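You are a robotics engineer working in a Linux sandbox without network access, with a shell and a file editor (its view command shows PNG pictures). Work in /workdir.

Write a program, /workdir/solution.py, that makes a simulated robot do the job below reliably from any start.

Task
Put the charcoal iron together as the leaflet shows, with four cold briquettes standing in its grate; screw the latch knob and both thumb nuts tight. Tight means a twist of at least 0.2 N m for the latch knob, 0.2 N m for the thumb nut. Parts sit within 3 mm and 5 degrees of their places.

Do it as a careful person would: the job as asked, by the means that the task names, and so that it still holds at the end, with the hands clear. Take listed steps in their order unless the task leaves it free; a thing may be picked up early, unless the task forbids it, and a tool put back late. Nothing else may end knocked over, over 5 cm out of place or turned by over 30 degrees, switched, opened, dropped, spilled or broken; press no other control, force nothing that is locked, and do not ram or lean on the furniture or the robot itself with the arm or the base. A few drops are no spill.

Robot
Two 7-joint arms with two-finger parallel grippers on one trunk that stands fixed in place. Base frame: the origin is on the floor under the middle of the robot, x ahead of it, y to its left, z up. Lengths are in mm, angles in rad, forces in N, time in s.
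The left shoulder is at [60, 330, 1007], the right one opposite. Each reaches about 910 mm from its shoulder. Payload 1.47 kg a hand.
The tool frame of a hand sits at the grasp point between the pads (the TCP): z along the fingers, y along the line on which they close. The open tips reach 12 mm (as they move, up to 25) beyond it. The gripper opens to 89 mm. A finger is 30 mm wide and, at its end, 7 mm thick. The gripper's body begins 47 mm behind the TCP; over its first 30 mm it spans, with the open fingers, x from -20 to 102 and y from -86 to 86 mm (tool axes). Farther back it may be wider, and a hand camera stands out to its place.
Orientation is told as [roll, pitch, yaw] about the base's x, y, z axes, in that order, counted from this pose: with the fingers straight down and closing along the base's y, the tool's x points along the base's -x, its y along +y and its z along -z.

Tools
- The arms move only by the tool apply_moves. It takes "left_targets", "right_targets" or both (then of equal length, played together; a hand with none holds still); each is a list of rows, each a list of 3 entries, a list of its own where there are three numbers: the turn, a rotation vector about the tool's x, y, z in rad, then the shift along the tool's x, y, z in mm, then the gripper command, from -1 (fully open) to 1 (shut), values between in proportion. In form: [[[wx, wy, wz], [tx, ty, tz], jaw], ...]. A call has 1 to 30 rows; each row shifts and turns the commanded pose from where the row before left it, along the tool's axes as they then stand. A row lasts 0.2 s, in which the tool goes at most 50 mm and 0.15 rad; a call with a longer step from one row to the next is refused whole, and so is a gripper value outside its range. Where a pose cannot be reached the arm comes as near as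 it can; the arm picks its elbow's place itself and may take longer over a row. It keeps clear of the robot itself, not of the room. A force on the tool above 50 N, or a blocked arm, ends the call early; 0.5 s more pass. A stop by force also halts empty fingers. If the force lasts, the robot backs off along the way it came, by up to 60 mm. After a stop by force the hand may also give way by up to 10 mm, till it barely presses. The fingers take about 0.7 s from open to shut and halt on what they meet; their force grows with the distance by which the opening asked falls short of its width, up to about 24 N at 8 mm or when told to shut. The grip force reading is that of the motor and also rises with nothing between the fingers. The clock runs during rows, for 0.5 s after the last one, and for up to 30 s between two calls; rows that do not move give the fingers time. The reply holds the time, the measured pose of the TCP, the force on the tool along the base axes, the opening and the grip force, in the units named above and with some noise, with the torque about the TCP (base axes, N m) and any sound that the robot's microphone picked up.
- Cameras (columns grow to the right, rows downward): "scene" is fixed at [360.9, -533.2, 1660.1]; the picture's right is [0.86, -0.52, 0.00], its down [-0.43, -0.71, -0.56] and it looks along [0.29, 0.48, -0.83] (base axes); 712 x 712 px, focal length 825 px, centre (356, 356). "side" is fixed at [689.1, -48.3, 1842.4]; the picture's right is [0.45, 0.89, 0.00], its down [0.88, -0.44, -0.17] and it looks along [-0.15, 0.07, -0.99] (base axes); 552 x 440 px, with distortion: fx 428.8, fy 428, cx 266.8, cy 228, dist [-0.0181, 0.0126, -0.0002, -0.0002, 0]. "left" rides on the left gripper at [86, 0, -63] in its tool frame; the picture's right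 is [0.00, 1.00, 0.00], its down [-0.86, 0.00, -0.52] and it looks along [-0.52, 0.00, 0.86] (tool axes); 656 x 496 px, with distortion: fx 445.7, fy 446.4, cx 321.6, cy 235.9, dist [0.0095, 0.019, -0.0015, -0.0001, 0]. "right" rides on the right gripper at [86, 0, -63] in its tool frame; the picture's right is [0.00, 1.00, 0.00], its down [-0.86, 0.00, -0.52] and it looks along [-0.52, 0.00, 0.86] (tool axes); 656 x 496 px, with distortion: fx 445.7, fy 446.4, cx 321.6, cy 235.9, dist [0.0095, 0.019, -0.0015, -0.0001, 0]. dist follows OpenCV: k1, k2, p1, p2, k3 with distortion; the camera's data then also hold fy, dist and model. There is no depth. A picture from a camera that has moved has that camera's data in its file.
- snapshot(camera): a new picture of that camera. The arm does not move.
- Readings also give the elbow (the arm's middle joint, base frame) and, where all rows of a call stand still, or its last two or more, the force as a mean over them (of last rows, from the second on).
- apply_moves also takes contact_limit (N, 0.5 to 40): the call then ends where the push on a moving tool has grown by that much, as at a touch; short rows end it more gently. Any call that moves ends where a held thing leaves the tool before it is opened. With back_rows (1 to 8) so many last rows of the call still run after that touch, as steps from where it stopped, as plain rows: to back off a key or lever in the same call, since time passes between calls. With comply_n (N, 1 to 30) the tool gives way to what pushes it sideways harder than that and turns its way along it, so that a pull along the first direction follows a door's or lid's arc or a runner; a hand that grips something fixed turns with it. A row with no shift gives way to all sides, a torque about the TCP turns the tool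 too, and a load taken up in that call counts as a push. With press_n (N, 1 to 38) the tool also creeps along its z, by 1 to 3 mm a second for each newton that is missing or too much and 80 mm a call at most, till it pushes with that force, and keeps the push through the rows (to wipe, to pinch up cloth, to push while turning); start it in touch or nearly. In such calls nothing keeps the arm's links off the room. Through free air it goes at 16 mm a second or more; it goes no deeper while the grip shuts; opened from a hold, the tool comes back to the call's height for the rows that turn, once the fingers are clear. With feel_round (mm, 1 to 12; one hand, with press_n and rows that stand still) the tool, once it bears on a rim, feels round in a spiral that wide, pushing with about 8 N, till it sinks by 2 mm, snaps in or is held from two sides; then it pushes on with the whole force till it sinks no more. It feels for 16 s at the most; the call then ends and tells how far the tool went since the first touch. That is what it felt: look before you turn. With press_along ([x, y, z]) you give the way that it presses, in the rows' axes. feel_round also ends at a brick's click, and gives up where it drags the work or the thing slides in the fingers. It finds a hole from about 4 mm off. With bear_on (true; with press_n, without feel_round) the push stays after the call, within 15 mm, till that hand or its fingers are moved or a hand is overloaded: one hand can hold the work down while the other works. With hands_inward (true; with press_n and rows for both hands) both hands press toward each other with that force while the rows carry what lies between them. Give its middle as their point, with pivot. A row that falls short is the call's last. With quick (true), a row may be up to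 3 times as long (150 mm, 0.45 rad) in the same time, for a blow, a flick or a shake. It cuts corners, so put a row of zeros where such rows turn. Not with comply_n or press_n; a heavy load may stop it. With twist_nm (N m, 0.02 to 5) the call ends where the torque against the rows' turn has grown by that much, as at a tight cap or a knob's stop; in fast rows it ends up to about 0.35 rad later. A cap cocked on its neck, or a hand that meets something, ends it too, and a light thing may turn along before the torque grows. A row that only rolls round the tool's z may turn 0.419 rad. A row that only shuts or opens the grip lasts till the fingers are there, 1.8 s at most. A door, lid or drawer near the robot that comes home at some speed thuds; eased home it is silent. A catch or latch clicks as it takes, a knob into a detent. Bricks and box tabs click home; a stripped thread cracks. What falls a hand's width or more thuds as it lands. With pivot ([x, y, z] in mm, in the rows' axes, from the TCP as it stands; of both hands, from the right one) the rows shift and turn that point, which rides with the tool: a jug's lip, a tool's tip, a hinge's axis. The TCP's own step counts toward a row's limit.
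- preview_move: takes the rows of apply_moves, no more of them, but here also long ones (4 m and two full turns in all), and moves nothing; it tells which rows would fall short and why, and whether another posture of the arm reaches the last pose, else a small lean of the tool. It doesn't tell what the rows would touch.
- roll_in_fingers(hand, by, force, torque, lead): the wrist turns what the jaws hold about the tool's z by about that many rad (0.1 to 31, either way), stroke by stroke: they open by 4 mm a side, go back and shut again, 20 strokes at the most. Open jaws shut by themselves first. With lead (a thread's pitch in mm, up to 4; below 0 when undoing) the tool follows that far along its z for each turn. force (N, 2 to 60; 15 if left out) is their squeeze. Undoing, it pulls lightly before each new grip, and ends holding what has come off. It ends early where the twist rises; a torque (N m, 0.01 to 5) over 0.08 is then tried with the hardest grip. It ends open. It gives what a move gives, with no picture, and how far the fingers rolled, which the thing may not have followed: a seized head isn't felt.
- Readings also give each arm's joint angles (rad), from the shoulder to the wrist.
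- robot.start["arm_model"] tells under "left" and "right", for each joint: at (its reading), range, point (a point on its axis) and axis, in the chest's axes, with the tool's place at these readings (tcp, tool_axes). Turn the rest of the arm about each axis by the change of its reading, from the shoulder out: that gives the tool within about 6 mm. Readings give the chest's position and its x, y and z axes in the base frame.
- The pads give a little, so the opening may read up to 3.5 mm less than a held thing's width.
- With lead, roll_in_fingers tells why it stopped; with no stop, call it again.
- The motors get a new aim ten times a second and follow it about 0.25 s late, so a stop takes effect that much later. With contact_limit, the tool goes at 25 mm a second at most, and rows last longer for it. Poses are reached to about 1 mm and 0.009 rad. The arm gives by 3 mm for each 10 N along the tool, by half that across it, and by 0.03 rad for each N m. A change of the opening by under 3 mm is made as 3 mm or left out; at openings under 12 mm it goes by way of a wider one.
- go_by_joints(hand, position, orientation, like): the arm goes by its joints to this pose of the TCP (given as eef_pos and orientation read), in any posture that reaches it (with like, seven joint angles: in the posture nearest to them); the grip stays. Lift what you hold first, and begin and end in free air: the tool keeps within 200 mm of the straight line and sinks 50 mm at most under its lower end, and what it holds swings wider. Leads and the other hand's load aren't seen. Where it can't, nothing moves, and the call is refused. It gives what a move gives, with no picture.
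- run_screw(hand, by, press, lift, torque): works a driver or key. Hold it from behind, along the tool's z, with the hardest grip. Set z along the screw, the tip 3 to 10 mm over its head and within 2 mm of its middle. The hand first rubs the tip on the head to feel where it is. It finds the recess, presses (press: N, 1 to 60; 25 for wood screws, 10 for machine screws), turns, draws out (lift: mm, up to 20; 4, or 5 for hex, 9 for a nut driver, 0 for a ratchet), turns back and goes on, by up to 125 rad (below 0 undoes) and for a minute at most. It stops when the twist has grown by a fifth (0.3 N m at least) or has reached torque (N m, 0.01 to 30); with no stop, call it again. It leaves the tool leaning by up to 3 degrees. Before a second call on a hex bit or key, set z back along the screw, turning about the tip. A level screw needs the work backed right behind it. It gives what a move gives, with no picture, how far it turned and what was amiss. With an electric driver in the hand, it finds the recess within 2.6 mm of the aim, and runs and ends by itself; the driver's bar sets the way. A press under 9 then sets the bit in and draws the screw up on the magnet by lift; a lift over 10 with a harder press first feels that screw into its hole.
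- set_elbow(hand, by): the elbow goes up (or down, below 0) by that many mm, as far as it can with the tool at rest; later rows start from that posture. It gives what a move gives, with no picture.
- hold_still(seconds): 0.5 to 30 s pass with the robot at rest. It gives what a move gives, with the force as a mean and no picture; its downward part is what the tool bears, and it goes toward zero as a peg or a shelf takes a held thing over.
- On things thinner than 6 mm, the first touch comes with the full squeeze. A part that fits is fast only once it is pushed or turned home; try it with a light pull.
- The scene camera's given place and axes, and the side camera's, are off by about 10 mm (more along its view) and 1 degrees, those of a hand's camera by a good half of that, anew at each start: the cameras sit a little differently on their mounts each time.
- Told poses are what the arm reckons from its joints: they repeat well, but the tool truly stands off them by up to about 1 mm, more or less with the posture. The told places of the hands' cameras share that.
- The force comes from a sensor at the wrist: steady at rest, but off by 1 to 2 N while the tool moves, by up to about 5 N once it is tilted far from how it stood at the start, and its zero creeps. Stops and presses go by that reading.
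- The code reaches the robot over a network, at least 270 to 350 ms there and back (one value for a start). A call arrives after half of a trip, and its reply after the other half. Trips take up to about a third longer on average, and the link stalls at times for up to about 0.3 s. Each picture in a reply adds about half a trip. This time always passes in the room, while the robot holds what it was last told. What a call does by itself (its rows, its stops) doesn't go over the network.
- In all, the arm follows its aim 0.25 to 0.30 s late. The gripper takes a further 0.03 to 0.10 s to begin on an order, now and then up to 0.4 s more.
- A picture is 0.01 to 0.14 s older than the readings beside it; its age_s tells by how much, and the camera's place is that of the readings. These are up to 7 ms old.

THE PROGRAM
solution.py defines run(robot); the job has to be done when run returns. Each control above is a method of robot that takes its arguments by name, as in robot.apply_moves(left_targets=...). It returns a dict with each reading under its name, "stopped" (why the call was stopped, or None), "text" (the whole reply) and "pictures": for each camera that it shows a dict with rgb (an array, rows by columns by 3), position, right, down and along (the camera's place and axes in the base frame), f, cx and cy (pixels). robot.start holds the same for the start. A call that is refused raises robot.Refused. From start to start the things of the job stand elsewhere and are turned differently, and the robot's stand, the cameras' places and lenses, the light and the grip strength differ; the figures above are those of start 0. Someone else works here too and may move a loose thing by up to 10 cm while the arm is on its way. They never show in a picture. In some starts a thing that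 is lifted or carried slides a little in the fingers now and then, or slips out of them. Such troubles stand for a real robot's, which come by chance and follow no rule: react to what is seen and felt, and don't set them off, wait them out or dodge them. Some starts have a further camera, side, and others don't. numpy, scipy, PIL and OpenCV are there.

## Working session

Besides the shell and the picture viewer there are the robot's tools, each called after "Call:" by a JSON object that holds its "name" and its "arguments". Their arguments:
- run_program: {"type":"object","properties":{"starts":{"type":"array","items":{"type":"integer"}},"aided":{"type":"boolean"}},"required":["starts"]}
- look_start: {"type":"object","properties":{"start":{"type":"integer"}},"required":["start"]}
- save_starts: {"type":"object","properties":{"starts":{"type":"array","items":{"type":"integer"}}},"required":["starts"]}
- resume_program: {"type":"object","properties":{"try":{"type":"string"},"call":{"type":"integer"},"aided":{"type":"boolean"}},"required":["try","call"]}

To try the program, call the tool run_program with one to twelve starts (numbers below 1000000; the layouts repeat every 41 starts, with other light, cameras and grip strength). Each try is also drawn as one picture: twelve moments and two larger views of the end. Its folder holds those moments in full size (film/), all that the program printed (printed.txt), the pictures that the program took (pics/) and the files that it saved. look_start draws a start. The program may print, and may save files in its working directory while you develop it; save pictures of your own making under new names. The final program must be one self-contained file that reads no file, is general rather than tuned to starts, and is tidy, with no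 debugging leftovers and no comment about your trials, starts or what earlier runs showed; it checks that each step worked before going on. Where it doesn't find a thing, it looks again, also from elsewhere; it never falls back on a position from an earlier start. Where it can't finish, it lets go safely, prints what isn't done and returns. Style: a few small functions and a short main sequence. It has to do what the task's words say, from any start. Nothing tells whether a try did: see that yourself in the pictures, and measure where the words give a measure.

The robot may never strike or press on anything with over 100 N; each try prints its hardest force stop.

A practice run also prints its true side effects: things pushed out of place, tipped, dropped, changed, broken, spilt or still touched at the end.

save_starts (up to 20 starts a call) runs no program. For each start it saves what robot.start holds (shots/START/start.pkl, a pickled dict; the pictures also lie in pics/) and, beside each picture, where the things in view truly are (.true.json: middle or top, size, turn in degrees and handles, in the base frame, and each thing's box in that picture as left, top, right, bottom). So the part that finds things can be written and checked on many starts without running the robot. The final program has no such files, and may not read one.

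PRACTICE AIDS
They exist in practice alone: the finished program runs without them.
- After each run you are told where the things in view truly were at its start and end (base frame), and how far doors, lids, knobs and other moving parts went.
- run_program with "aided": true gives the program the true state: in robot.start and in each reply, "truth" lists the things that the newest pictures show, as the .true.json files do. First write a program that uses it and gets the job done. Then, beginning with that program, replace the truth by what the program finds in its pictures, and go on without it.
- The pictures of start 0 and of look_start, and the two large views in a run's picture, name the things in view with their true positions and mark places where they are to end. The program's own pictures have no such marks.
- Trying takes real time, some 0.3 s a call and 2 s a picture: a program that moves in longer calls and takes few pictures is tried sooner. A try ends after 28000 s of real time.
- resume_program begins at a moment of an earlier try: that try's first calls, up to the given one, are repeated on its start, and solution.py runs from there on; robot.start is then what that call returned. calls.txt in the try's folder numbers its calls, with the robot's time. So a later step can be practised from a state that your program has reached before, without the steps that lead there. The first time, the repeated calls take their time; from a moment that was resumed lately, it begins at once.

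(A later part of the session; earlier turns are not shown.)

```bash
cd /workdir/dev/src; cat 6_planning.py 7_bench.py
```

```text
# ---------------------------------------------------------------- planning grasps

GRIPS = {"grate": (11.4, -2.2, 33), "lid": (24, np.mean(LID_STUDS), 11), "shield": (50, 0, 1.5), "handle": (28, 0, 11),
         "briquette": (28, 0, 24), "knob": (28, 0, 27), "pillar": (20, 0, 27), "nut": (27, 0, 9)}
PLAY, LEAST_PLAY = 11, 7
Hop = namedtuple("Hop", "cost arm source grasp target")
NO_HOP = Hop(np.inf, None, None, None, None)


def opening(kind, play=PLAY):
    return round(GRIPS[kind][0] + play)


@lru_cache(None)
def swept(kind, play=PLAY):
    """Points of the open hand, and of the finger tips shut on the part."""
    shut = hand_points(round(GRIPS[kind][0]))
    return np.r_[hand_points(opening(kind, play)), shut[shut[:, 2] > 18]]


@lru_cache(None)
def family(kind, yaw, tilt):
    """The best tool poses of one direction in a part's frame, with a cost for a poor hold."""
    shape, (width, x, z) = SHAPES[kind], GRIPS[kind]
    pad = np.mgrid[-12:13, :1, -28:-1].reshape(3, -1).T + (0, width / 2 - 1.3, tip(width))
    rated = []
    for side, depth in itertools.product(sorted(range(-56, 57, 7), key=abs), (10, 7, 4.5, 2, 0.7, -0.5, -4)):
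        grasp = at(x, 0, z) @ hand_pose(yaw, tilt) @ at(side, 0, depth - tip(width))
        area = (shape.gaps(moved(grasp, pad)).min(1) < 0).sum()
        if area >= 20 and shape.gaps(moved(grasp, hand_points(opening(kind)))).min() > 2.5:
            swinging = 3 * abs(grasp[1, 1]) if kind == "lid" else 0
            rated.append((3 * ramp(area, 130, 20) + abs(side) / 10 + swinging, grasp))
    rated = sorted(rated, key=lambda pair: pair[0])[:15 if kind in ROUND_PARTS else None]
    return np.array([grasp for _, grasp in rated]), np.array([cost for cost, _ in rated])


def directions(kind):
    """The yaws and tilts from which a part may be taken, straight ones first."""
    tilts = [0, 15, -15, 30, -30]
    if kind in ROUND_PARTS:
        return [(0, tilt) for tilt in tilts + [45, -45, 52, 60, -60, 67, 75, -75, 90, -90, 105, -105, 120, -120, 135, -135]]
    return [(yaw, tilt) for tilt in tilts for yaw in range(0, 360, 15 if kind == "lid" else 180)]


def alike(kind, place):
    """The poses that show a part just as this one does, and let about level fingers take it."""
    if kind not in ROUND_PARTS:
        return np.array([place, place @ spun("z", 180)][:1 + (kind in TWO_ENDED)])
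    if abs(place[2, 2]) > 0.99:
        return np.array([place @ spun("z", yaw) for yaw in range(0, 360, 15)])
    level = place @ spun("z", np.degrees(np.arctan2(place[2, 1], place[2, 0])))
    ends = [level, level @ upended(SHAPES[kind])][:1 + (kind in TWO_ENDED)]
    return np.array([end @ spun("z", yaw + roll) for end in ends for yaw in (0, 180) for roll in (0, 8, -8, 17, -17)])


def crowding(kind, tools, room):
    """A cost for how near the hand comes to other things at each pose; inf where it can't get by them."""
    gaps = room.gaps(tools, swept(kind, LEAST_PLAY), 0)
    costs, free = np.where(gaps < -0.3, np.inf, 4 * ramp(gaps, 2, 0)), gaps >= -0.3
    for play, margin, wanted, cost in ((LEAST_PLAY, 2, 1, 7), (PLAY, 2, 2.5, 6), (PLAY, 4, 0.5, 3), (PLAY, 8, 0.5, 1)):
        costs[free] += cost * ramp(room.gaps(tools[free], swept(kind, play), margin), wanted, 0)
    return costs


def options(arms, kind, places, grasps, room):
    """The cost, by arm, place and grasp, of holding a part there."""
    tools = places[:, None] @ grasps
    costs = crowding(kind, tools.reshape(-1, 4, 4), room).reshape(tools.shape[:2]) + 14 * np.abs(tools[..., 2, 1])
    free = np.isfinite(costs).any(1)
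    easiest, costs = tools[free, costs[free].argmin(1)], np.tile(costs, (len(arms), 1, 1))
    if free.any():
        heights = np.maximum(headroom(easiest, swept(kind), room), 15 - room.gaps(places[free], SHAPES[kind].edges["point"], 20))
        for arm, cost in zip(arms, costs):
            cost[free] += arm.effort(easiest, heights + 5, room)[:, None] + arm.repetition(tools[free])
    return costs


def best_hop(arms, kind, place, targets, room, extra=0):
    """The cheapest way for one arm to take a part from its place to one of the targets."""
    best, sources = NO_HOP, alike(kind, place)
    for yaw, tilt in directions(kind):
        if abs(tilt) / 12 + 1 >= best.cost:
            break
        grasps, holds = family(kind, yaw, tilt)
        taking = options(arms, kind, sources, grasps, room) if len(grasps) else np.inf
        if np.isfinite(taking).any():
            giving = options(arms, kind, targets, grasps, room) + np.reshape(extra, (-1, 1))
            total = taking + giving.min(1, keepdims=True) + holds + abs(tilt) / 12
            arm, source, grasp = np.unravel_index(total.argmin(), total.shape)
            if total.min() < best.cost:
                target = targets[giving[arm, :, grasp].argmin()]
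                best = Hop(total.min(), arms[arm], sources[source], grasps[grasp], target)
    return best


def free_spots(board, radius, room):
    """Roomy places on the board, apart from one another, the handiest first."""
    spots = moved(board, np.mgrid[-400:401:15, -135:136:15, :1].reshape(3, -1).T)
    bare = np.abs(room.heights[0] - board[2, 3]) < 4
    space = cv2.distanceTransform((room.heights[0] < board[2, 3] + 4).astype(np.uint8), cv2.DIST_L2, 3)[Room.cells(spots)]
    usable = (cv2.distanceTransform(bare.astype(np.uint8), cv2.DIST_L2, 3)[Room.cells(spots)] > radius) & (space > radius + 15)
    merit = np.minimum(space - radius, 55) - 0.1 * norm(spots[:, :2] - (430, 0), axis=1)
    chosen = []
    for spot in spots[usable][np.argsort(-merit[usable])]:
        if all(norm(spot - other) > 70 for other in chosen):
            chosen.append(spot)
    return chosen[:10]


def standing_at(spot):
    return np.array([at(*spot) @ spun("z", yaw) for yaw in range(0, 360, 15)])


def lying_at(spot, kind):
    return np.array([at(*spot + (0, 0, GRIPS[kind][0] / 2)) @ spun("z", yaw) @ spun("y", 90) @ at(*-SHAPES[kind].middle) @ spun("z", roll)
                     for yaw in range(0, 360, 30) for roll in (0, 180)])


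def detour(arms, part, seats, board, room):
    """A hop to a spot on the board from which the seat is easier to reach, with the cost of both."""
    kind, best = part.kind, NO_HOP
    spots = free_spots(board, part.shape.radius, room)
    for spot in spots:
        first = best_hop(arms, kind, part.pose, standing_at(spot), room)
        cost = first.cost + best_hop(arms, kind, first.target, seats, room).cost if first.arm else np.inf
        best = first._replace(cost=cost + 2) if cost + 2 < best.cost else best
        if best.cost < 18:
            break
    if best.arm or not spots or kind not in ROUND_PARTS:
        return best
    lying = np.concatenate([lying_at(spot, kind) for spot in spots[:4]])
    onward = options(arms, kind, lying, family(kind, 0, 60)[0], room).min((0, 2)).reshape(-1, 2).min(1).repeat(2)
    return best_hop(arms, kind, part.pose, lying, room, onward + 20)


def stroke_window(arms, kind, tool, room):
    """The arm, the middle pose and the half angle for the longest free turns about the tool's axis."""
    tools = np.array([tool @ spun("z", yaw) for yaw in range(0, 360, 5)])
    free = room.gaps(tools, hand_points(opening(kind)), 4) > 1
    halves = 5 * (np.cumprod([np.roll(free, k) & np.roll(free, -k) for k in range(18)], 0).sum(0) - 1)
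    rated = []
    for arm in arms:
        joints = arm.postures(tools, room)[0]
        reach = np.minimum(halves, np.degrees(arm.high[6] - np.abs(joints[:, 6])) - 15)
        cost = arm.effort(tools, headroom(tools, swept(kind), room), room) + np.where(reach < 20, np.inf, -reach / 10)
        cost += arm.repetition(tools)
        rated.append((cost.min(), arm, tools[cost.argmin()], reach[cost.argmin()]))
    cost, *window = min(rated, key=lambda option: option[0])
    if np.isinf(cost):
        raise Setback(f"there is no room to turn the {kind}")
    return window

# ---------------------------------------------------------------- keeping track of the things

PARTS = {"body": 1, "lid": 1, "grate": 1, "shield": 1, "handle": 1, **ROUND_PARTS}
SURE = 0.5
TOUR = [(-110, 400, 250, 31, 320), (100, 400, 200, 31, 320), (130, 220, 180, 40, 300), (-110, 220, 150, 31, 310),
        (0, 350, 100, 15, 330), (130, 80, 110, 35, 300), (0, 0, 90, 5, 290), (-130, 50, 130, 31, 300),
        (0, 0, 180, 55, 280), (0, 0, 230, 31, 250), (0, 130, 280, 10, 320), (240, 110, 180, 55, 480)]


class Bench:
    """The two arms, and the things on the table as far as they are known."""

    def __init__(self, robot):
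        self.arms = [Arm(robot, name) for name in ("left", "right")]
        self.active = self.arms[0]
        self.things, self.table = [], TABLE

    def named(self, kind):
        return [thing for thing in self.things if thing.kind == kind]

    def missing(self):
        held = [arm.load.kind for arm in self.arms if arm.load]
        counts = {kind: count - len(self.named(kind)) - held.count(kind) for kind, count in PARTS.items()}
        return {kind: count for kind, count in counts.items() if count}

    def room(self, *left_out):
        return Room(self.table, [thing for thing in self.things if thing not in left_out])

    def wary_room(self, height=120):
        """A room that allows for parts up to that height whose places are not known."""
        return Room(self.table + height, self.things)

    def park(self, arm):
        if norm(arm.tool()[:3, 3] - arm.rest[:3, 3]) > 20:
            arm.visit(arm.rest, self.wary_room())

    def use(self, arm):
        """Gets the other arm out of this one's way."""
        self.active = arm
        self.park(self.arms[arm is self.arms[0]])

    def look(self, point, yaw, tilt, distance, room, arms=None):
        """A view of a point from about that direction, in a list; an empty one if there is no way there."""
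        ways = [(arm, *arm.viewpoint(point, yaw, tilt, distance, room)) for arm in arms or self.arms]
        arm, cost, tool, joints = min(ways, key=lambda way: way[1] + 2 * (way[0] is not self.active))
        if np.isinf(cost):
            return []
        self.use(arm)
        try:
            if arm.opening < FULL_WIDTH:
                arm.grip(FULL_WIDTH)
            arm.travel(tool, joints, room)
        except Setback:
            return []
        return [arm.snap()]

    def look_around(self, point, distance, room, count=3):
        arm = self.active
        yaw, turn = heading(arm.tool() @ DOWNWARD), -120 * np.sign(arm.joints[6] * arm.chain(arm.joints)[2][0, 6, 2])
        return [view for k in range(count) for view in self.look(point, yaw + k * turn, 10, distance, room)]

    def tour(self, spread=1.0, turn=0):
        """Views all over the board and around it."""
        middle, room = self.named("board")[0].pose[:3, 3], self.wary_room()
        return [view for arm in sorted(self.arms, key=lambda arm: arm is not self.active) for x, y, yaw, tilt, distance in TOUR
                for view in self.look(middle + (spread * x, spread * y * arm.side, 0), yaw * arm.side + turn, tilt, distance, room, [arm])]

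    def find_board(self):
        views = []
        for x in (480, 380, 600):
            for arm in sorted(self.arms, key=lambda arm: arm is not self.active):
                views += self.look(np.array([x, 250 * arm.side, TABLE]), 270 * arm.side, 31, 480, self.wary_room(), [arm])
            for place in likely_places("board", views, TABLE + BOARD_THICKNESS, [], 1):
                place = fit(SHAPES["board"], place, views, [], (24, 16, 10, 6), spreads(20, 2, 0.3, 3))
                return Thing("board", place if place[0, 1] > 0 else place @ spun("z", 180)), views
        raise Setback("the board is not to be seen")

    def survey(self):
        """Finds the board, the leaflet and the large parts, and calibrates the arms on them."""
        board, views = self.find_board()
        leaflet = Thing("leaflet", board.pose @ at(0, 195, -BOARD_THICKNESS))
        self.things = [board, leaflet]
        views += self.tour()
        calibrate(self.arms, [board], views, (24, 16, 10, 6))
        self.table = board.pose[2, 3] - BOARD_THICKNESS
        self.things = [board]
        self.spot(views, [kind for kind in PARTS if kind not in ROUND_PARTS])
        calibrate(self.arms, self.things, views, (6, 4, 3, 3))
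        self.table = board.pose[2, 3] - BOARD_THICKNESS
        for thing in self.things[1:]:
            thing.pose = settled(thing.kind, thing.pose, views, screens_for(self.things, thing), self.room(thing))
        leaflet.pose = leaflet_place(board.pose, views, screens_for(self.things))
        self.things.append(leaflet)
        self.complete(views)

    def spot(self, views, kinds, hunches=(), least=SURE):
        """Adds the missing parts of these kinds that the views show. Gives the doubtful places."""
        doubtful = []
        for kind, count in self.missing().items():
            if kind in kinds:
                for quality, place in candidates(kind, count, views, self.things, self.room(), hunches):
                    if quality > least:
                        self.things.append(Thing(kind, place))
                    else:
                        doubtful.append(place)
        return doubtful

    def complete(self, views, hunches=()):
        """Looks closer, and then from elsewhere, until no part is missing."""
        for spread, turn in ((1, 0), (1.3, 40), (0.8, -40)):
            for place in self.spot(views, PARTS, hunches):
                self.spot(self.look_around(place[:3, 3], 260, self.wary_room()), PARTS, [place], SURE - 0.05)
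            if not self.missing():
                return
            views = self.tour(spread, turn)
        self.spot(views, PARTS, hunches, SURE - 0.05)
        if self.missing():
            raise Setback(f"not found: {', '.join(self.missing())}")

    def search(self, part):
        """Finds a part again that is not where it was taken to be."""
        self.things = [thing for thing in self.things if thing is not part]
        self.complete(self.look_around(part.middle(), 340, self.wary_room()), [part.pose])

    def refit(self, thing, views, spread, held=(), widely=False):
        """A thing's pose by fresh views, and how well they bear it out."""
        screens, rated = screens_for(self.things, thing) + list(held), []
        guesses = [thing.pose] + ([scan(thing.kind, thing.pose, views, screens, self.room(thing))[1]] if widely else [])
        for guess in guesses:
            place = fit(thing.shape, guess, views, screens, (12, 8, 5, 3, 3), spread)
            rated.append((place, support(thing.shape, place, views, screens) - 0.05 * (guess is not thing.pose)))
        return max(rated, key=lambda pair: pair[1])

    def iron(self):
        """The body, and the parts that have been put on it."""
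        return [thing for thing in self.things if thing.kind in PARTS and not thing.loose]

    def next_parts(self, kind):
        """The loose parts of a kind; those that lie in or on the iron come before all others."""
        body, = self.named("body")
        loose = [part for part in self.named(kind) if part.loose]
        return [part for part in loose if (np.abs(moved(inv(body.pose), part.middle())[:2]) < (125, 55)).all()] or loose

    def follow(self, anchor, seen):
        """Moves the iron over the board to where one of its parts is seen, if that is truly elsewhere."""
        middle = at(*anchor.middle())
        nudge = vector(inv(middle) @ seen @ inv(anchor.pose) @ middle) * (1, 1, 0, 0, 0, 1)
        if norm(nudge[:3]) + 100 * abs(nudge[5]) > 2.2:
            for thing in self.iron():
                thing.pose = middle @ pose(nudge[:3], nudge[3:]) @ inv(middle) @ thing.pose

    def sight_iron(self, views):
        """How the views show the iron, as a move from where it is taken to be; None if they don't show it there."""
        anchor = max(self.iron(), key=lambda thing: (thing.kind == "lid", thing.kind == "body"))
        seen, quality = self.refit(anchor, views, spreads(3, 2, 0.5, 1.5))
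        if quality < 0.25:
            return None
        if quality > 0.4:
            self.follow(anchor, seen)
        return seen @ inv(anchor.pose)

    def check_iron(self):
        """Makes sure where the iron stands, and looks for it further afield if it has been moved."""
        body, = self.named("body")
        others = [thing for thing in self.things if thing not in self.iron()]
        for distance in (300, 400, 340):
            views = self.look_around(body.middle(), distance, self.wary_room(190), 2 + (distance > 300))
            if self.sight_iron(views) is not None:
                return
            for quality, place in candidates("body", 1, views, others, Room(self.table, others), [body.pose]):
                if quality > 0.3:
                    self.follow(body, place)
        raise Setback("the iron is not to be seen")

    def review(self):
        """Looks over the whole bench again for loose parts that have moved."""
        views = self.tour()
        for part in [thing for thing in self.things if thing.loose]:
            near = nearest_views(part.middle(), views, screens_for(self.things, part), 5)
            if self.refit(part, near, spreads(1, 1, 1, 1))[1] < SURE - 0.1:
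                self.things.remove(part)
        self.complete(views)
```

```bash
cd /workdir/dev/src; cat 8_steps.py; cd ..; cat f2.py; cat data.py
```

```text
# ---------------------------------------------------------------- handling the parts

Step = namedtuple("Step", "kind host seat entry thread")
STEPS = [Step("grate", "body", at(-19, 0, 12), RIM - 15, 0),
         *[Step("briquette", "grate", at(x, 0, 8), 5, 0) for x in RINGS],
         Step("lid", "body", at(z=RIM), 15, 0),
         Step("knob", "lid", at(NOSE_STUD, 0, LID_THICKNESS), 5, 7),
         Step("shield", "lid", at(np.mean(LID_STUDS), 0, 16), STUD_TOP - 16, 0),
         *[Step("pillar", "lid", at(x, 0, 19), STUD_TOP - 19, 0) for x in LID_STUDS],
         Step("handle", "lid", at(np.mean(LID_STUDS), 0, 64), STUD_TOP - 64, 0),
         *[Step("nut", "lid", at(x, 0, 86), 5, 7) for x in LID_STUDS]]
PITCH, TIGHT = 1.25, 0.2
TURNING_HEIGHTS = {"knob": 24.5, "nut": 3}


def seat_of(bench, step, raised=0):
    return bench.named(step.host)[0].pose @ step.seat @ at(z=raised)


def slides(arm, view):
    """How the load may sit by now, as (pose, axes, spread along them, doubt): as before, sunk, swung or shifted anyhow."""
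    place, pinch = view.tool @ inv(arm.grasp), view.tool @ at(z=tip(arm.width) - 5)
    ray = moved(place, arm.load.shape.middle) - view.pose[:3, 3]
    yield place, view.tool, (0.8, 0.8, 0.8, 0.8), 0
    for down in (-view.tool[2, :3], -arm.taken[2, :3]):
        axes = view.tool @ spun("y", np.degrees(np.arctan2(down[0], down[2])))
        if abs(axes[:3, 2] @ ray) < 0.9 * norm(ray):
            yield from ((at(*sunk * axes[:3, 2]) @ place, axes, (0.6, 3, 0.8, 0.8), 0.06) for sunk in (4, 9))
    for turn in (5, -5, 10, -10, 16, -16):
        yield pinch @ spun("y", turn) @ inv(pinch) @ place, view.tool, (0.8, 0.8, 2, 0.8), 0.1
    for turn in (3, -3, 7, -7) if arm.load.kind == "lid" else ():
        yield pinch @ spun("z", turn) @ inv(pinch) @ place, view.tool, (0.8, 0.8, 2, 2), 0.1
    for x, z in itertools.product((0, 5, -5), (0, 6)):
        yield pinch @ at(x, 0, z) @ inv(pinch) @ place, view.tool, (2, 2, 5, 0.8), 0.2


def check_load(arm):
    """Fits how the part sits between the fingers. Gives the view, in a list; an empty one if nothing fits."""
    part, view, rated = arm.load, arm.snap(), []
    for guess, axes, (across, along, swing, twist), doubt in slides(arm, view):
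        spread = np.r_[across, 0.4, along, np.radians([0.5, swing, twist])]
        guess = fit(part.shape, guess, [view], [], (14, 9, 6, 4, 3, 3), spread, axes)
        rated.append((support(part.shape, guess, [view], []) - doubt, guess))
    quality, part.pose = max(rated, key=lambda pair: pair[0])
    if quality < 0.18:
        return []
    arm.grasp = inv(part.pose) @ view.tool
    return [view]


def pick(bench, part, hop):
    """Takes a part, after a close look at it."""
    arm, grasp, part.pose = hop.arm, hop.grasp, hop.source
    bench.use(arm)
    roomy = bench.room(part).gaps(part.pose @ grasp, swept(part.kind), 2)[0] > 0.7
    arm.grip(opening(part.kind, PLAY if roomy else LEAST_PLAY))
    arm.hover(part.pose @ grasp, bench.wary_room(moved(part.pose, part.shape.corners)[:, 2].max() - bench.table))
    tilt = 0.2 if lean(part.pose) % 90 < 1 or lean(part.pose) % 90 > 89 else 3
    place, quality = bench.refit(part, [arm.snap()], spreads(3, 0.4, tilt, 4), widely=True)
    astray = norm(moved(place, part.shape.middle) - part.middle()) > 3
    if quality < (SURE if astray else 0.2):
        bench.search(part)
        raise Setback(f"the {part.kind} is not where it was")
    part.pose, tool = place, place @ grasp
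    if astray and np.isinf(options([arm], part.kind, place[None], grasp[None], bench.room(part)).min()):
        raise Setback(f"the {part.kind} has moved")
    arm.move(at(z=arm.tool()[2, 3] - tool[2, 3] - 10) @ tool)
    if not arm.move(tool, stride=5, contact_limit=6) and arm.tool()[2, 3] > tool[2, 3] + 2:
        raise Setback(f"the fingers met something above the {part.kind}")
    if part.kind == "lid" or part.kind == "shield" and bench.room(part).gaps(tool, swept("shield"), 0)[0] < 2.2:
        arm.move(at(z=-5) @ tool, stride=1, contact_limit=3)
    arm.grip(0)
    if not -4 < arm.width - GRIPS[part.kind][0] < 2.5:
        raise Setback(f"the {part.kind} is not rightly between the fingers")
    bench.things.remove(part)
    arm.load, arm.taken = part, arm.tool()
    arm.grasp = grasp @ at(*(inv(tool) @ arm.taken)[:3, 3] * (1, 0, 1))
    arm.withdraw(bench.room())
    check_load(arm)


def carry(bench, arm, targets):
    """Brings the load over the handiest of some poses, and gives that one."""
    room = bench.room()
    costs = options([arm], arm.load.kind, targets, arm.grasp[None], room).ravel()
    if np.isinf(costs.min()):
        raise Setback(f"the {arm.load.kind} cannot be set down as it is held")
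    arm.hover(targets[costs.argmin()] @ arm.grasp, room)
    return targets[costs.argmin()]


def lower(arm, target, entry):
    """Lowers the load into a seat that begins so far above the target. Tells whether it went home."""
    def height():
        return (arm.tool() @ inv(arm.grasp))[2, 3] - target[2, 3]

    if not arm.move(at(z=entry + 6) @ target @ arm.grasp, stride=5, contact_limit=8):
        return False
    if arm.move(at(z=entry - 10) @ target @ arm.grasp, stride=3, contact_limit=4) and entry < 8:
        return False
    if height() > max(entry - 5, 1.8):
        arm.press(0.8, press_n=6, feel_round=4)
    if entry > 8 and height() < entry - 2:
        for force in (6, 8, 12):
            if height() > 1.5:
                arm.press(min(1.5 + height() / 14, 6), press_n=force, comply_n=2)
    return -5 < height() < (4.5 if entry > 8 else 2.4)


def release(bench, arm):
    part, arm.load = arm.load, None
    part.pose = arm.tool() @ inv(arm.grasp)
    arm.grip(opening(part.kind, LEAST_PLAY + 1))
    bench.things.append(part)
    arm.withdraw(bench.room())
    return part


def set_down(bench, arm, targets):
    """Puts the load on the board or the table, and looks how it has come to rest."""
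    target = carry(bench, arm, targets)
    doubt = 3 if check_load(arm) else 20
    arm.move(at(z=doubt + 3) @ target @ arm.grasp, stride=15)
    arm.move(at(z=-doubt) @ target @ arm.grasp, stride=3, contact_limit=3)
    part = release(bench, arm)
    views = bench.look_around(part.middle(), 240, bench.room(), 2)
    place, quality = bench.refit(part, views, spreads(5, 2, 6, 10), widely=True)
    if quality < SURE:
        return bench.search(part)
    part.pose = settled(part.kind, place, views, screens_for(bench.things, part), bench.room(part))


def fetch(bench, step):
    """Picks a loose part for a step, by way of the board if it has to be turned or handed over. Gives the arm."""
    for _ in range(4):
        if step.kind in bench.missing():
            bench.complete([])
        seats = alike(step.kind, seat_of(bench, step, step.thread))
        parts = [(part, bench.room(part)) for part in bench.next_parts(step.kind)]
        hops = [(best_hop(bench.arms, step.kind, part.pose, seats, room), part, True) for part, room in parts]
        if min(hop.cost for hop, *_ in hops) > 16:
            hops += [(detour(bench.arms, part, seats, bench.named("board")[0].pose, room), part, False) for part, room in parts]
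        hop, part, direct = min(hops, key=lambda option: option[0].cost)
        if not hop.arm:
            break
        pick(bench, part, hop)
        if direct:
            return hop.arm
        set_down(bench, hop.arm, alike(step.kind, hop.target))
    raise Setback(f"there is no way to bring the {step.kind} to its seat")


def insert(bench, arm, step):
    """Puts the load in its seat and lets go."""
    host, = bench.named(step.host)
    target = carry(bench, arm, alike(step.kind, seat_of(bench, step, step.thread)))
    for _ in range(3):
        views = check_load(arm)
        if not views:
            raise Setback(f"the {step.kind} has shifted in the fingers")
        seen = bench.refit(host, views, spreads(0.7, 0.4, 0.05, 0.2), screens_for([arm.load]))[0]
        if lower(arm, at(*(seen @ inv(host.pose) @ target - target)[:2, 3]) @ target, step.entry):
            return release(bench, arm)
        arm.withdraw(bench.room())
    raise Setback(f"the {step.kind} does not go into its seat")


def sits(bench, part, step, raised=0):
    """Looks at a part from two sides, and tells whether it is in its seat, or up to so far above it."""
    like = alike(part.kind, seat_of(bench, step))
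    turn = inv(seat_of(bench, step)) @ like[np.argmax(like[:, :3, 0] @ part.pose[:3, 0])]
    views = bench.look_around(part.middle(), 220 + part.shape.radius / 2, bench.room(), 2)
    sighted, rated = None if part.kind == "lid" else bench.sight_iron(views), []
    sighted = np.eye(4) if sighted is None else sighted
    for height in {0, raised / 2, raised}:
        part.pose = sighted @ seat_of(bench, step, height) @ turn
        rated.append(bench.refit(part, views, spreads(2, 2, 3, 2)))
    seen, quality = max(rated, key=lambda pair: pair[1])
    error = vector(inv(sighted @ seat_of(bench, step) @ turn) @ seen) * (1, 1, 1, 1, 1, part.kind not in ROUND_PARTS)
    part.pose = seat_of(bench, step) @ turn @ pose((*error[:2], np.clip(error[2], 0, raised)), (0, 0, error[5]))
    return quality > 0.25 and norm(error[:2]) < 3 and -4 < error[2] < raised + 3 and np.degrees(norm(error[3:])) < 5


def regrip(arm, tool, kind, free):
    """Opens, rolls back to a pose and shuts again. Gives that pose, moved toward where the force is as with free fingers."""
    roll = np.degrees(vector(inv(arm.aimed()) @ tool)[5])
    back = [(np.eye(4), opening(kind))] + [(spun("z", roll / 8), opening(kind))] * 8
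    shift = inv(arm.aimed() @ spun("z", roll)) @ tool
    arm.play(back + [(shift, opening(kind)), (np.eye(4), opening(kind)), (np.eye(4), 0)])
    if abs(arm.width - GRIPS[kind][0]) > 4:
        raise Setback(f"the {kind} is not between the fingers")
    across = arm.told[:3, 1]
    return at(*np.clip(0.08 * (arm.force - free) @ across, -0.6, 0.6) * across) @ tool


def greatest_twist(arm, zero):
    """Turns on in small steps, until the twist is well above the one asked for."""
    twist = 0
    for _ in range(18):
        arm.play([(spun("z", 1.8), 0)])
        twist = max(twist, arm.torque[2] - zero)
        if twist > 1.5 * TIGHT:
            break
    return twist


def tighten(arm, tool, half, kind):
    """Turns a part on in strokes about a pose. Gives the greatest twist that it has borne.

    If the fingers slip before the twist is well above the one asked for, further strokes draw the part tighter.
    """
    start, free, zero, twist = tool @ spun("z", -half), arm.force, arm.torque[2], 0
    stroke = [(at(z=PITCH * half / 180), 0)] + [(spun("z", 2 * half / (half // 4)), 0)] * int(half // 4)
    for _ in range(int(9 * 180 / half) + 4):
        start = regrip(arm, start, kind, free)
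        if not arm.play(stroke, twist_nm=0.16):
            start = regrip(arm, start, kind, free)
            twist = greatest_twist(arm, zero)
        if twist > TIGHT / 2:
            break
    if not TIGHT / 2 < twist < 1.5 * TIGHT:
        return twist
    for _ in range(int(600 / half)):
        start = regrip(arm, start, kind, free)
        arm.play(stroke)
    regrip(arm, start, kind, free)
    return max(twist, greatest_twist(arm, zero))


def screw(bench, part, step):
    """Turns a part down its stud until it is tight."""
    height = seat_of(bench, step)[2, 3] + TURNING_HEIGHTS[part.kind]
    tool = at(*part.pose[:2, 3], height) @ DOWNWARD @ at(z=-tip(GRIPS[part.kind][0]))
    arm, tool, half = stroke_window(bench.arms, part.kind, tool, bench.room(part))
    bench.use(arm)
    arm.grip(opening(part.kind))
    arm.hover(tool, bench.room())
    place, quality = bench.refit(part, [arm.snap()], spreads(1, 0.4, 0.1, 1))
    tool = at(*(place - part.pose)[:2, 3] * (quality > 0.4)) @ tool
    if not arm.move(tool, stride=5, contact_limit=6):
        raise Setback(f"the fingers met something beside the {part.kind}")
    twist = tighten(arm, tool, half, part.kind)
    arm.grip(opening(part.kind))
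    arm.withdraw(bench.room())
    if twist < TIGHT or not sits(bench, part, step):
        raise Setback(f"the {part.kind} is not screwed home")


def unload(bench, arm):
    """Puts the load down: a round part on a free spot if that can be done, anything else where it was taken."""
    part, room = arm.load, bench.room()
    spots = free_spots(bench.named("board")[0].pose, part.shape.radius, room)[:5] if part.kind in ROUND_PARTS else []
    for places in [standing_at(spot) for spot in spots] + [lying_at(spot, part.kind) for spot in spots]:
        if np.isfinite(options([arm], part.kind, places, arm.grasp[None], room).min()):
            return set_down(bench, arm, places)
    arm.hover(arm.taken, room)
    arm.move(at(z=-3) @ arm.taken, stride=3, contact_limit=3)
    bench.search(release(bench, arm))


def recover(bench):
    """After a setback: puts down what is held, frees the hand and finds what was lost."""
    arm = bench.active
    part = arm.load
    if part and arm.width < GRIPS[part.kind][0] - 6:
        arm.load, part.pose = None, at(*(arm.tool() - arm.taken)[:2, 3]) @ arm.taken @ inv(arm.grasp)
        arm.withdraw(bench.room())
        return bench.search(part)
    if not part and arm.opening == 0:
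        arm.grip(arm.width + PLAY)
    arm.withdraw(bench.room())
    if part:
        unload(bench, arm)


def confirm(bench, part, step):
    """Makes sure that a part is in its seat; if it isn't, finds out where it is."""
    if not any(sits(bench, part, step, step.thread) for _ in range(2)):
        bench.search(part)
        raise Setback(f"the {step.kind} is not in its seat")
    part.loose, part.step = False, step


def steps_left(bench):
    return [step for step in STEPS if not any(part.step is step and part.done for part in bench.things)]


def carry_out(bench, step, setbacks):
    """Does what is left of one step of the leaflet."""
    if setbacks:
        recover(bench)
    if setbacks or step is STEPS[0]:
        bench.check_iron()
    if setbacks % 4 == 3:
        bench.review()
    if step.kind == "lid" or step.kind == "briquette" and setbacks:
        for briquette in [part for part in bench.named("briquette") if part.done]:
            confirm(bench, briquette, briquette.step)
    begun = [part for part in bench.things if part.step is step]
    part = begun[0] if begun else insert(bench, fetch(bench, step), step)
    confirm(bench, part, step)
    if step.thread:
        screw(bench, part, step)
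    part.done = True


def assemble(bench):
    """Works through the leaflet, trying each step again after setbacks."""
    setbacks = 0
    for _ in range(5 * len(STEPS)):
        if not steps_left(bench) or setbacks == 12:
            return
        try:
            carry_out(bench, steps_left(bench)[0], setbacks)
            setbacks = 0
            for arm in bench.arms:
                arm.tried.clear()
        except Setback as setback:
            print(f"Setback: {setback}.")
            setbacks += 1


def clear_hands(bench):
    """Puts down whatever is still held, and moves both arms away."""
    for _ in range(3):
        try:
            if bench.active.load or bench.active.opening == 0:
                recover(bench)
            for arm in bench.arms:
                bench.park(arm)
            return
        except Setback as setback:
            print(f"Setback: {setback}.")


def run(robot):
    bench = Bench(robot)
    try:
        bench.survey()
    except Setback as setback:
        print(f"Setback: {setback}.")
    if bench.named("body"):
        assemble(bench)
    clear_hands(bench)
    left = ", ".join(step.kind for step in steps_left(bench))
    print(f"Not done: {left}." if left else "The iron is put together.")
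"prototype: fallen long parts, with edges"
from data import *
import time,sol
def fresh_edges(view,screens):
    c=view.contrast.astype(np.float32)/UNIT
    g=np.sqrt((cv2.Sobel(c,-1,1,0)**2+cv2.Sobel(c,-1,0,1)**2).sum(2))/4
    e=ramp(g,0.02,0.1)
    for shape,place in screens:
        for px in view.project(view.contours(shape,place,screens)[1]): cv2.circle(e,px.astype(int),4,0.,-1)
    return (UNIT*cv2.GaussianBlur(cv2.dilate(e,np.ones((3,3))),(0,0),2)).astype(np.int16)
def volume_of(views,maps,masks,level):
    out=[]
    for k in range(45):
        points = np.dstack([GRID, np.full(GRID.shape[:2], level+CELL*k)])
        total, count = np.full(GRID.shape[:2], 0.1), 1.5
        for view,m,mask in zip(views,maps,masks):
            pixels = view.project(moved(inv(view.pose), points))
            shown = sample(mask, pixels)
            total, count = total + shown * sample(m, pixels), count + shown
        out.append(total/count)
    return np.dstack(out).astype(np.float32)
def fallen_places(kind, views, level, screens, allscreens,count=10,wc=1,we=1):
    (material, height, _), random, weights = SLICES[kind], np.random.default_rng(0), template(kind, 0)
    masks=[v.uncovered(screens) for v in views]
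    volume = volume_of(views,[v.materials[material] for v in views],masks,level)
    edges = volume_of(views,[fresh_edges(v,allscreens) for v in views],masks,level)
    volume[...,0]=0;edges[...,0]=0
    e=SHAPES[kind].edges;rim=e['point'][(e['faces'][:,:,2].max(1)>0.7)];rim=(rim[::len(rim)//120+1]-(0,0,height))/CELL
    corner, cells = np.r_[GRID[0, 0], level], np.argwhere(weights)[::5]
    points, weights = np.c_[cells - len(weights) // 2, 0 * cells[:, 0]], 5*weights[tuple(cells.T)]
    def look(vol,points,middles,turns):
        cells = (points @ turns.as_matrix().transpose(0, 2, 1) + middles[:, None]).astype(int)
        return vol.take(np.ravel_multi_index(cells.T, vol.shape, mode="clip").T)
    def merit(middles, turns):
        return wc*look(volume,points,middles,turns)@weights+we*look(edges,rim,middles,turns).mean(1)
    from scipy.ndimage import uniform_filter
    odds = uniform_filter(edges,(15,15,5)).ravel().astype(float) ** 4
    middles = np.c_[np.unravel_index(random.choice(volume.size, 30000, p=odds / odds.sum()), volume.shape)] + 0.5
    turns = Rotation.from_euler("ZYX", random.uniform(-1, 1, (30000, 3)) * (np.pi, 0.6, 0.6))
    merits = merit(middles, turns)
    for keep, jitter in ((10000,3),(5000,3),(3000, 2),(2000, 1.5),(1000, 1), (1000, 0.5)):
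        best = np.argsort(-merits)[:keep]
        middles, turns, merits = middles[best], turns[best], merits[best]
        for _ in range(15):
            m = middles + jitter * random.normal(0, 1, (keep, 3))*0.6
            t = turns * Rotation.from_rotvec(jitter * random.normal(0, (0.07, 0.05, 0.03), (keep, 3)))
            tried = merit(m, t)
            better = tried > merits
            middles[better], merits[better] = m[better], tried[better]
            turns[better] = t[better]
    places = []
    for k in np.argsort(-merits):
        place = pose(corner + CELL * (middles[k] - 0.5), turns[k].as_rotvec()) @ at(z=-height)
        if all(norm((place - other)[:3,3]) > 20 for _,other in places):
            places.append((merits[k],place))
    return places[:count]
if __name__=='__main__':
  wc,we=map(float,sys.argv[1:3])
  for run,n,kind,p in drops(*sorted(os.path.basename(x) for x in glob.glob('/workdir/runs/029_*'))):
    if kind not in sys.argv[1:]: continue
    V=drop_views(run,n);th=V[0].things;T=next(fallen(V,kind),None);t0=time.time();table=th[0].pose[2,3]-12
    P=fallen_places(kind,V,table,[],screens_for(th),10,wc,we);t1=time.time()
    print(run,n,kind,T and (T['centre'],T['tilt'],T['yaw']),f'{t1-t0:.1f}s');sh=SHAPES[kind];sc=screens_for(th);o=[]
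    for m,x in P:
        y=fit(sh,x,V,sc,(20,16,12,9,7,5,4,3,3),spreads(15,15,20,15))
        o.append(f"{m:.2f}/q{support(sh,y,V,sc):.2f}/{norm(moved(y,sh.middle)-T['centre']):.0f}")
    print('    ',*o)
"offline survey data"
import pickle,cv2,sys,glob,numpy as np
sys.path.insert(0,'/workdir/dev')
from sol import *
class R:
    class Refused(Exception): pass
SETS={int(f.split('start')[1].split('/')[0]):f for f in sorted(glob.glob('/workdir/runs/01[78]_start*/survey.pkl'))}
KIND={'fire grate':'grate','charcoal briquette':'briquette','iron lid':'lid','heat shield':'shield','handle pillar':'pillar','wooden handle':'handle','latch knob':'knob','thumb nut':'nut','charcoal iron':'body','iron parts board':'board','iron leaflet':'leaflet'}
def load(s):
    d=pickle.load(open(SETS[s],'rb'));r=R();r.start=d['start']
    arms={n:Arm(r,n) for n in('left','right')};views=[]
    for p in d['pics']:
        a=arms[p['name']];a.joints,a.width=p['joints'],p['width'];pic=dict(p['pic']);pic['rgb']=cv2.imdecode(pic['rgb'],1)
        v=View(a,pic);v.rgb=cv2.undistort(pic['rgb'],np.c_[np.r_[np.diag(v.focal),[[0,0]]],[*v.centre,1]],np.array(pic['dist'],float));v.truth=p['truth'];views.append(v)
    T=[]
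    for tr in [v.truth for v in views[::-1]]+[d['start']['truth']]:
        for t in (tr if isinstance(tr,list) else tr['things']):
            if t['name'] in KIND and not any(o['name']==t['name'] and norm(np.subtract(o['centre'],t['centre']))<15 for o in T): T.append(t)
    for t in T: t['kind']=KIND[t['name']]
    return arms,views,T
def draw(v,things,scale=1,img=None,col=(255,0,255)):
    im=cv2.resize(v.rgb if img is None else img,None,fx=scale,fy=scale,interpolation=cv2.INTER_CUBIC)
    for t in things:
        c,p,n,l=v.contours(t.shape,t.pose,[])
        for q in v.project(p): cv2.circle(im,tuple(np.round(((q+.5)*scale-.5)*16).astype(int).tolist()),int(8*max(1,scale/2)),col,-1,cv2.LINE_AA,4)
    return im
def true_pose(t):
    k=t['kind'];sh=SHAPES[k];c=np.array(t['centre'],float)
    if k=='board': return at(*c)@spun('z',t['yaw'])
    if k=='grate': return at(*c)@spun('z',t['yaw'])@at(0,0,-23)
    return at(*c)@spun('z',t['yaw'])@spun('x',t['tilt'])@at(*-sh.middle)
def big(T): return [Thing(t['kind'],true_pose(t)) for t in T if t['kind'] in('board','body','lid','grate','shield','handle')]
np.set_printoptions(precision=2,suppress=True,linewidth=200)
def loadcal(s):
    arms,views,T=load(s);c,th=pickle.load(open(f'/tmp/cal{s}.pkl','rb'))
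    for a,x in zip(arms.values(),c): a.calibration=x
    for v in views: v.update()
    return arms,views,T,[Thing(*x) for x in th]
def crop(v,t,size=480,margin=12,others=()):
    px=v.project(moved(inv(v.pose)@t.pose,t.shape.corners));lo=px.min(0)-margin;hi=px.max(0)+margin
    sc=size/(hi-lo).max();M=np.array([[sc,0,-lo[0]*sc],[0,sc,-lo[1]*sc]])
    im=cv2.warpAffine(v.rgb,M,(size,size),flags=cv2.INTER_CUBIC);im=(255*(im/255.)**.7).astype(np.uint8)
    c,p,n,l=v.contours(t.shape,t.pose,screens_for(others,t))
    for q in v.project(p): cv2.circle(im,tuple(np.round((q-lo)*sc*16).astype(int).tolist()),14,(255,0,255),-1,cv2.LINE_AA,4)
    return im
def best_views(t,views,th,n):
    return sorted(views,key=lambda v:-v.contours(t.shape,t.pose,screens_for(th,t))[3].sum())[:n]
def zoom(v,P,mm=60,size=480,things=(),all=None):
    l=moved(inv(v.pose),np.array(P,float));q=v.project(l);r=mm/2*v.focal[0]/l[2];lo=q-r;sc=size/(2*r)
    im=cv2.warpAffine(v.rgb,np.array([[sc,0,-lo[0]*sc],[0,sc,-lo[1]*sc]]),(size,size),flags=cv2.INTER_CUBIC);im=(255*(im/255.)**.7).astype(np.uint8)
    for t in things:
        c,p,n,l=v.contours(t.shape,t.pose,screens_for(things if all is None else all,t))
        for q in v.project(p): cv2.circle(im,tuple(np.round((q-lo)*sc*16).astype(int).tolist()),18,(255,0,255),-1,cv2.LINE_AA,4)
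    return im
def loadall(s):
    arms,views,T=load(s);c,th=pickle.load(open(f'/tmp/all{s}.pkl','rb'))
    for a,x in zip(arms.values(),c): a.calibration=x
    for v in views: v.update()
    return arms,views,T,[Thing(*x) for x in th]
def runviews(run,want=lambda d:True):
    "views of a wrapped run, each with .d (its record), .things, .held"
    D=pickle.load(open(f'/workdir/runs/{run}/views.pkl','rb'));r=R();r.start=D['start']
    files=sorted((f for f in glob.glob(f'/workdir/runs/{run}/pics/*.png') if not f.split('/')[-1].startswith('000')),key=lambda f:int(f.split('/')[-1].split('_')[0]))
    files=files[len(files)-len(D['views']):]
    for k,(d,f) in enumerate(zip(D['views'],files)):
        d['k']=k
        if not want(d): continue
        a=Arm(r,d['name']);a.joints,a.width,a.calibration,a.cast=d['joints'],d['width'],d['cal'],d['cast']
        pic=dict(d['pic'],rgb=cv2.imread(f)[...,::-1].copy());v=View(a,pic);v.d=d;v.k=k
        v.rgb=cv2.undistort(pic['rgb'],np.c_[np.r_[np.diag(v.focal),[[0,0]]],[*v.centre,1]],np.array(pic['dist'],float))
        v.things=[Thing(*x) for x in d['things']];yield v
def tru(v,kind,m):
    c=[t for t in v.d['truth'] if KIND.get(t['name'])==kind]
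    return min(c,key=lambda t:norm(t['centre']-m)) if c else dict(centre=np.full(3,np.nan),tilt=np.nan,yaw=np.nan)

import re,os
def drops(*runs):
    "(run, call, kind, from) of the drops"
    for run in runs:
        if os.path.exists(f'/workdir/runs/{run}/views.pkl'):
            for l in open(f'/workdir/runs/{run}/log.txt'):
                m=re.match(r'\[(\d+) .*DROP (\w+) from \[(.*?)\]',l)
                if m: yield run,int(m[1]),m[2],np.array(m[3].split(),float)
def drop_views(run,n,count=3):
    D=pickle.load(open(f'/workdir/runs/{run}/views.pkl','rb'));k0=min(k for k,d in enumerate(D['views']) if d['n']>n)
    return list(runviews(run,lambda d:k0<=d['k']<k0+count))
def fallen(views,kind):
    "truth of the part of that kind that is none of the known things"
    for v in views:
        for t in v.d['truth']:
            if KIND.get(t['name'])==kind and all(norm(x.middle()-t['centre'])>9 for x in v.things if x.kind==kind): yield t
```

```bash
cd /workdir; for f in runs/02[0-8]_*/log.txt; do grep -H -n "slipped out" $f | cut -c1-200; done; echo; grep -H "slipped" runs/028_*/printed.txt; cat dev/drop.py; cat dev/wrap.py
```

```text
runs/026_start2/log.txt:347:[288 516s] ! SETBACK pick the lid slipped out
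runs/026_start27/log.txt:552:[444 864s] ! SETBACK pick the pillar slipped out
runs/027_start10/log.txt:469:[386 801s]  ! SETBACK carry the shield slipped out
runs/027_start10/log.txt:470:[386 801s] ! SETBACK insert the shield slipped out

runs/028_start10/printed.txt:Setback: the shield slipped out.
runs/028_start18/printed.txt:Setback: the lid slipped out.
runs/028_start20/printed.txt:Setback: the nut slipped out.
runs/028_start25/printed.txt:Setback: the briquette slipped out.
"dev: lets parts fall on their way, to practise the recoveries"
import os,sys
sys.path.insert(0,'/workdir/dev')
import wrap,sol
from wrap import *
def inject(kinds=None,times=1,screwing=False):
    def extra(p):
        rng=np.random.default_rng(int(os.getcwd().split('start')[1])*100+int(os.path.basename(os.getcwd())[:3]));done={}
        travel=Arm.travel;swing=Arm.swing;S=dict(on=False)
        def travel2(a,target,joints,room):
            S['on']=bool(a.load) and done.get(G.k,0)<times and (kinds is None or a.load.kind in kinds);S['f']=rng.uniform(0.1,1.0);S['end']=target[:3,3];S['far']=norm((target-a.told)[:2,3])
            try: travel(a,target,joints,room)
            finally: S['on']=False
        def swing2(a,joints,told=None,longest=2.0):
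            if S['on']:
                way=np.linspace(a.joints,joints,30);P=a.chain(way)[0][:,:3,3];left=norm((P-S['end'])[:,:2],axis=1)
                hit=np.flatnonzero(left<=max((1-S['f'])*S['far'],6))
                if len(hit):
                    S['on']=False;k=hit[0];done[G.k]=done.get(G.k,0)+1;k0=max(k-3,0)
                    if k0: swing(a,way[k0])
                    d=P[min(k+3,29)]-P[k0];d=a.told[:3,:3].T@d/4;d*=min(1,45/max(norm(d),1e-6));w=GRIPS[a.load.kind][0]
                    log('DROP',a.load.kind,'from',moved(a.tool()@inv(a.grasp),a.load.shape.middle),'step',norm(d).round())
                    a.play([(at(*d),0),(at(*d),w+8),(at(*d),w+8),(at(*d),0),(np.eye(4),0),(np.eye(4),0)])
            return swing(a,joints,told,longest)
        Arm.travel=travel2;Arm.swing=swing2
        if not screwing: sol.screw=lambda *a:None
        co=sol.carry_out;N={}
        def co3(b,step,n):
            try: return co(b,step,n)
            except Setback as e:
                key=id(step);N[key]=N.get(key,0)+('no way to bring' in str(e) or 'not found' in str(e))
                if N[key]>=2 or n>=6:
                    log('GIVE UP',step.kind,e);print('GIVE UP',step.kind)
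                    if 'not found' in str(e):
                        for k,c in b.missing().items():
                            sol.PARTS[k]-=c
                    sol.STEPS[:]=[s for s in sol.STEPS if s is not step] if step.kind in('briquette','knob','nut') else []
                raise
        sol.carry_out=co3
    return extra
"dev wrapper: logs calls, compares with the truth, saves states and views"
import sys,pickle,time,os,traceback,json
import numpy as np,cv2
sys.path.insert(0,'/workdir/dev')
import sol
from sol import *
KIND={'fire grate':'grate','charcoal briquette':'briquette','iron lid':'lid','heat shield':'shield','handle pillar':'pillar','wooden handle':'handle','latch knob':'knob','thumb nut':'nut','charcoal iron':'body','iron parts board':'board','iron leaflet':'leaflet'}
np.set_printoptions(precision=1,suppress=True,linewidth=200)
class G: told=set();n=0;t=0;truth=[];bench=None;views=[];depth=0;last=None;pic=0
def log(*a):
    print(f'[{G.n} {G.t:.0f}s]'+' '*G.depth,*a,file=G.f,flush=True)
class Proxy:
    def __init__(s,r): s.r=r;s.start=r.start;s.Refused=r.Refused
    def __getattr__(s,name):
        def call(**k):
            try: r=getattr(s.r,name)(**k)
            except s.r.Refused as e:
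                G.n+=1;log('. REFUSED',name,str(e)[:150]);raise
            G.n+=1;G.t=r.get('time',G.t)
            if name=='snapshot':
                tr=r.get('truth') or [];G.truth=tr if isinstance(tr,list) else tr['things'];G.last=r['pictures'][k['camera']];G.pic+=1
            else:
                G.reply=r
                h=k.get('hand') or ('left' if 'left_targets' in k else 'right' if 'right_targets' in k else None)
                if h:
                    o={a:b for a,b in k.items() if a not in('left_targets','right_targets','hand','position','orientation','like','press_along')}
                    known=set(r)|{'time'};extra=[l for l in r['text'].split('\n') if l.split(':')[0].strip() not in known and l.strip()]
                    log('.',name[:5],h[0],len(k.get(h+'_targets',[])),o or '','p',np.array(r[h+'_eef_pos']),'w',r[h+'_width'],'F',np.array(r[h+'_ft_force']),'Tz',r[h+'_torque'][2],'G',r[h+'_gripper_force'],'STOP '+r['stopped'] if r['stopped'] else '',{a:r[a] for a in r if 'sound' in a or 'heard' in a} or '',' | '.join(extra)[:260])
            return r
        return call
def err(t):
    c=[x for x in G.truth if KIND.get(x['name'])==t.kind]
    if not c: return 'n/a'
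    m=t.middle();o=min(c,key=lambda x:norm(x['centre']-m))
    return f"est{m} lean{lean(t.pose):.1f} err{m-o['centre']} tilt{o['tilt']}"+(f" dyaw{(heading(t.pose)-o['yaw']+90)%180-90:.1f}" if t.kind not in ROUND_PARTS else '')
def wrap(owner,name,after=None,before=None):
    f=getattr(owner,name)
    def g(*a,**k):
        log('>',name,before(*a) if before else '');G.depth+=1
        try: r=f(*a,**k)
        except Setback as e:
            G.depth-=1;log('! SETBACK',name,e);raise
        G.depth-=1
        if after: log('<',name,after(r,*a))
        return r
    setattr(owner,name,g)
def state(b):
    return dict(n=G.n,things=[(t.kind,t.pose,t.loose) for t in b.things],table=b.table,active=b.arms.index(b.active),reply={k:v for k,v in G.reply.items() if k not in('pictures','truth')},
      arms=[dict(calibration=a.calibration.copy(),cast=a.cast,aim=a.aim,opening=a.opening) for a in b.arms],start=G.start)
def main(robot,resume=None,until=None,extra=None):
    G.f=open('log.txt','w');p=Proxy(robot);t0=time.time()
    snap=Arm.snap
    def snap2(a):
        v=snap(a);b=G.bench;pic={k:x for k,x in G.last.items() if k!='rgb'}
        G.views.append(dict(n=G.n,name=a.name,pic=pic,joints=a.joints,width=a.width,cal=a.calibration.copy(),cast=a.cast,truth=G.truth,things=[(t.kind,t.pose) for t in b.things],load=a.load and (a.load.kind,a.grasp)))
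        log('. snap',a.name,len(G.views)-1)
        for t in G.truth:
            k=KIND.get(t['name'])
            if k in PARTS and b.named(k) and k not in b.missing() and not (a.load and a.load.kind==k):
                d=min(norm(x.middle()-t['centre']) for x in b.named(k))
                if d>6 and (k,str(t['centre'])) not in G.told: G.told.add((k,str(t['centre'])));log('? ELSEWHERE',k,t['centre'],t['tilt'],t['yaw'],f'{d:.0f}')
        return v
    Arm.snap=snap2
    fin=Arm.finish
    def fin2(a,reply,aim):
        a.read(reply);m=vector(inv(aim)@a.told)*(1,1,1,60,60,60)
        print(G.n,a.name,int(bool(reply['stopped'])),a.load.kind if a.load else '-',*m.round(2),*a.force,file=G.m,flush=True)
        return fin(a,reply,aim)
    Arm.finish=fin2;G.m=open('miss.txt','w')
    init=Bench.__init__
    def init2(b,r): init(b,r);G.bench=b
    Bench.__init__=init2
    refit=Bench.refit
    def refit2(b,t,*a,**k):
        place,q=refit(b,t,*a,**k);log('= refit',t.kind,f'q{q:.2f}','moved',moved(place,t.shape.middle)-t.middle(),err(Thing(t.kind,place)));return place,q
    Bench.refit=refit2
    cand=sol.candidates
    def cand2(kind,*a):
        r=cand(kind,*a);log('= candidates',kind,[(round(float(q),2),str(moved(x,SHAPES[kind].middle)),round(lean(x))) for q,x in r]);return r
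    sol.candidates=cand2
    wrap(sol,'pick',before=lambda b,t,h:f"{t.kind} {h.arm.name} cost{h.cost:.1f} at{t.middle()} lean{lean(t.pose):.0f} grasp{h.grasp[:3,3]} tilt{np.degrees(np.arcsin(h.grasp[2,0])):.0f}")
    g0={}
    def bl(a,*r): g0[0]=a.grasp;return ''
    wrap(sol,'check_load',before=bl,after=lambda r,a,*x:f"slid{vector(inv(g0[0])@a.grasp)*[1,1,1,57,57,57]} q{support(a.load.shape,a.load.pose,r,[]):.2f} "+err(a.load))
    wrap(sol,'lower',after=lambda r,a,t,e,*x:f"{r} off{(a.tool()@inv(a.grasp)-t)[:3,3]}")
    wrap(sol,'greatest_twist',after=lambda r,*a:r);wrap(sol,'tighten',before=lambda a,t,h,k:h,after=lambda r,*a:r)
    wrap(sol,'sits',after=lambda r,*a:r)
    for n in('unload','release','set_down','insert','screw','recover','carry','clear_hands'): wrap(sol,n)
    for n in('search','survey','tour','check_iron','review'): wrap(Bench,n)
    co=sol.carry_out
    def co2(b,step,n):
        k=G.k=[i for i,s in enumerate(ALL) if s is step][0]
        if not n: pickle.dump(state(b),open(f'state{k}.pkl','wb'))
        log(f'==== STEP {k} {step.kind} try {n} real {time.time()-t0:.0f}')
        return co(b,step,n)
    sol.carry_out=co2;ALL=list(STEPS)
    if extra: extra(p)
    try:
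        if resume:
            s=pickle.load(open(resume,'rb'));G.start=s['start'];p.start={**s['start'],**s['reply']};G.n=s['n'];G.reply=s['reply'];k=int(resume.split('state')[1][:-4])
            def survey(b):
                b.things=[Thing(x,y) for x,y,_ in s['things']];b.table=s['table'];b.active=b.arms[s['active']]
                for t,x in zip(b.things,s['things']): t.loose=x[2]
                for a,x in zip(b.arms,s['arms']): a.__dict__.update(x)
            Bench.survey=survey;sol.STEPS=ALL[k:until]
        else: G.start={k:v for k,v in robot.start.items() if k not in('pictures','truth')};sol.STEPS=ALL[:until]
        sol.run(p)
    except Exception: log(traceback.format_exc());print(traceback.format_exc()[-700:])
    finally:
        pickle.dump(dict(start=G.start,views=G.views),open('views.pkl','wb'));print(f'calls {G.n} robot {G.t:.0f}s real {time.time()-t0:.0f}s')
```

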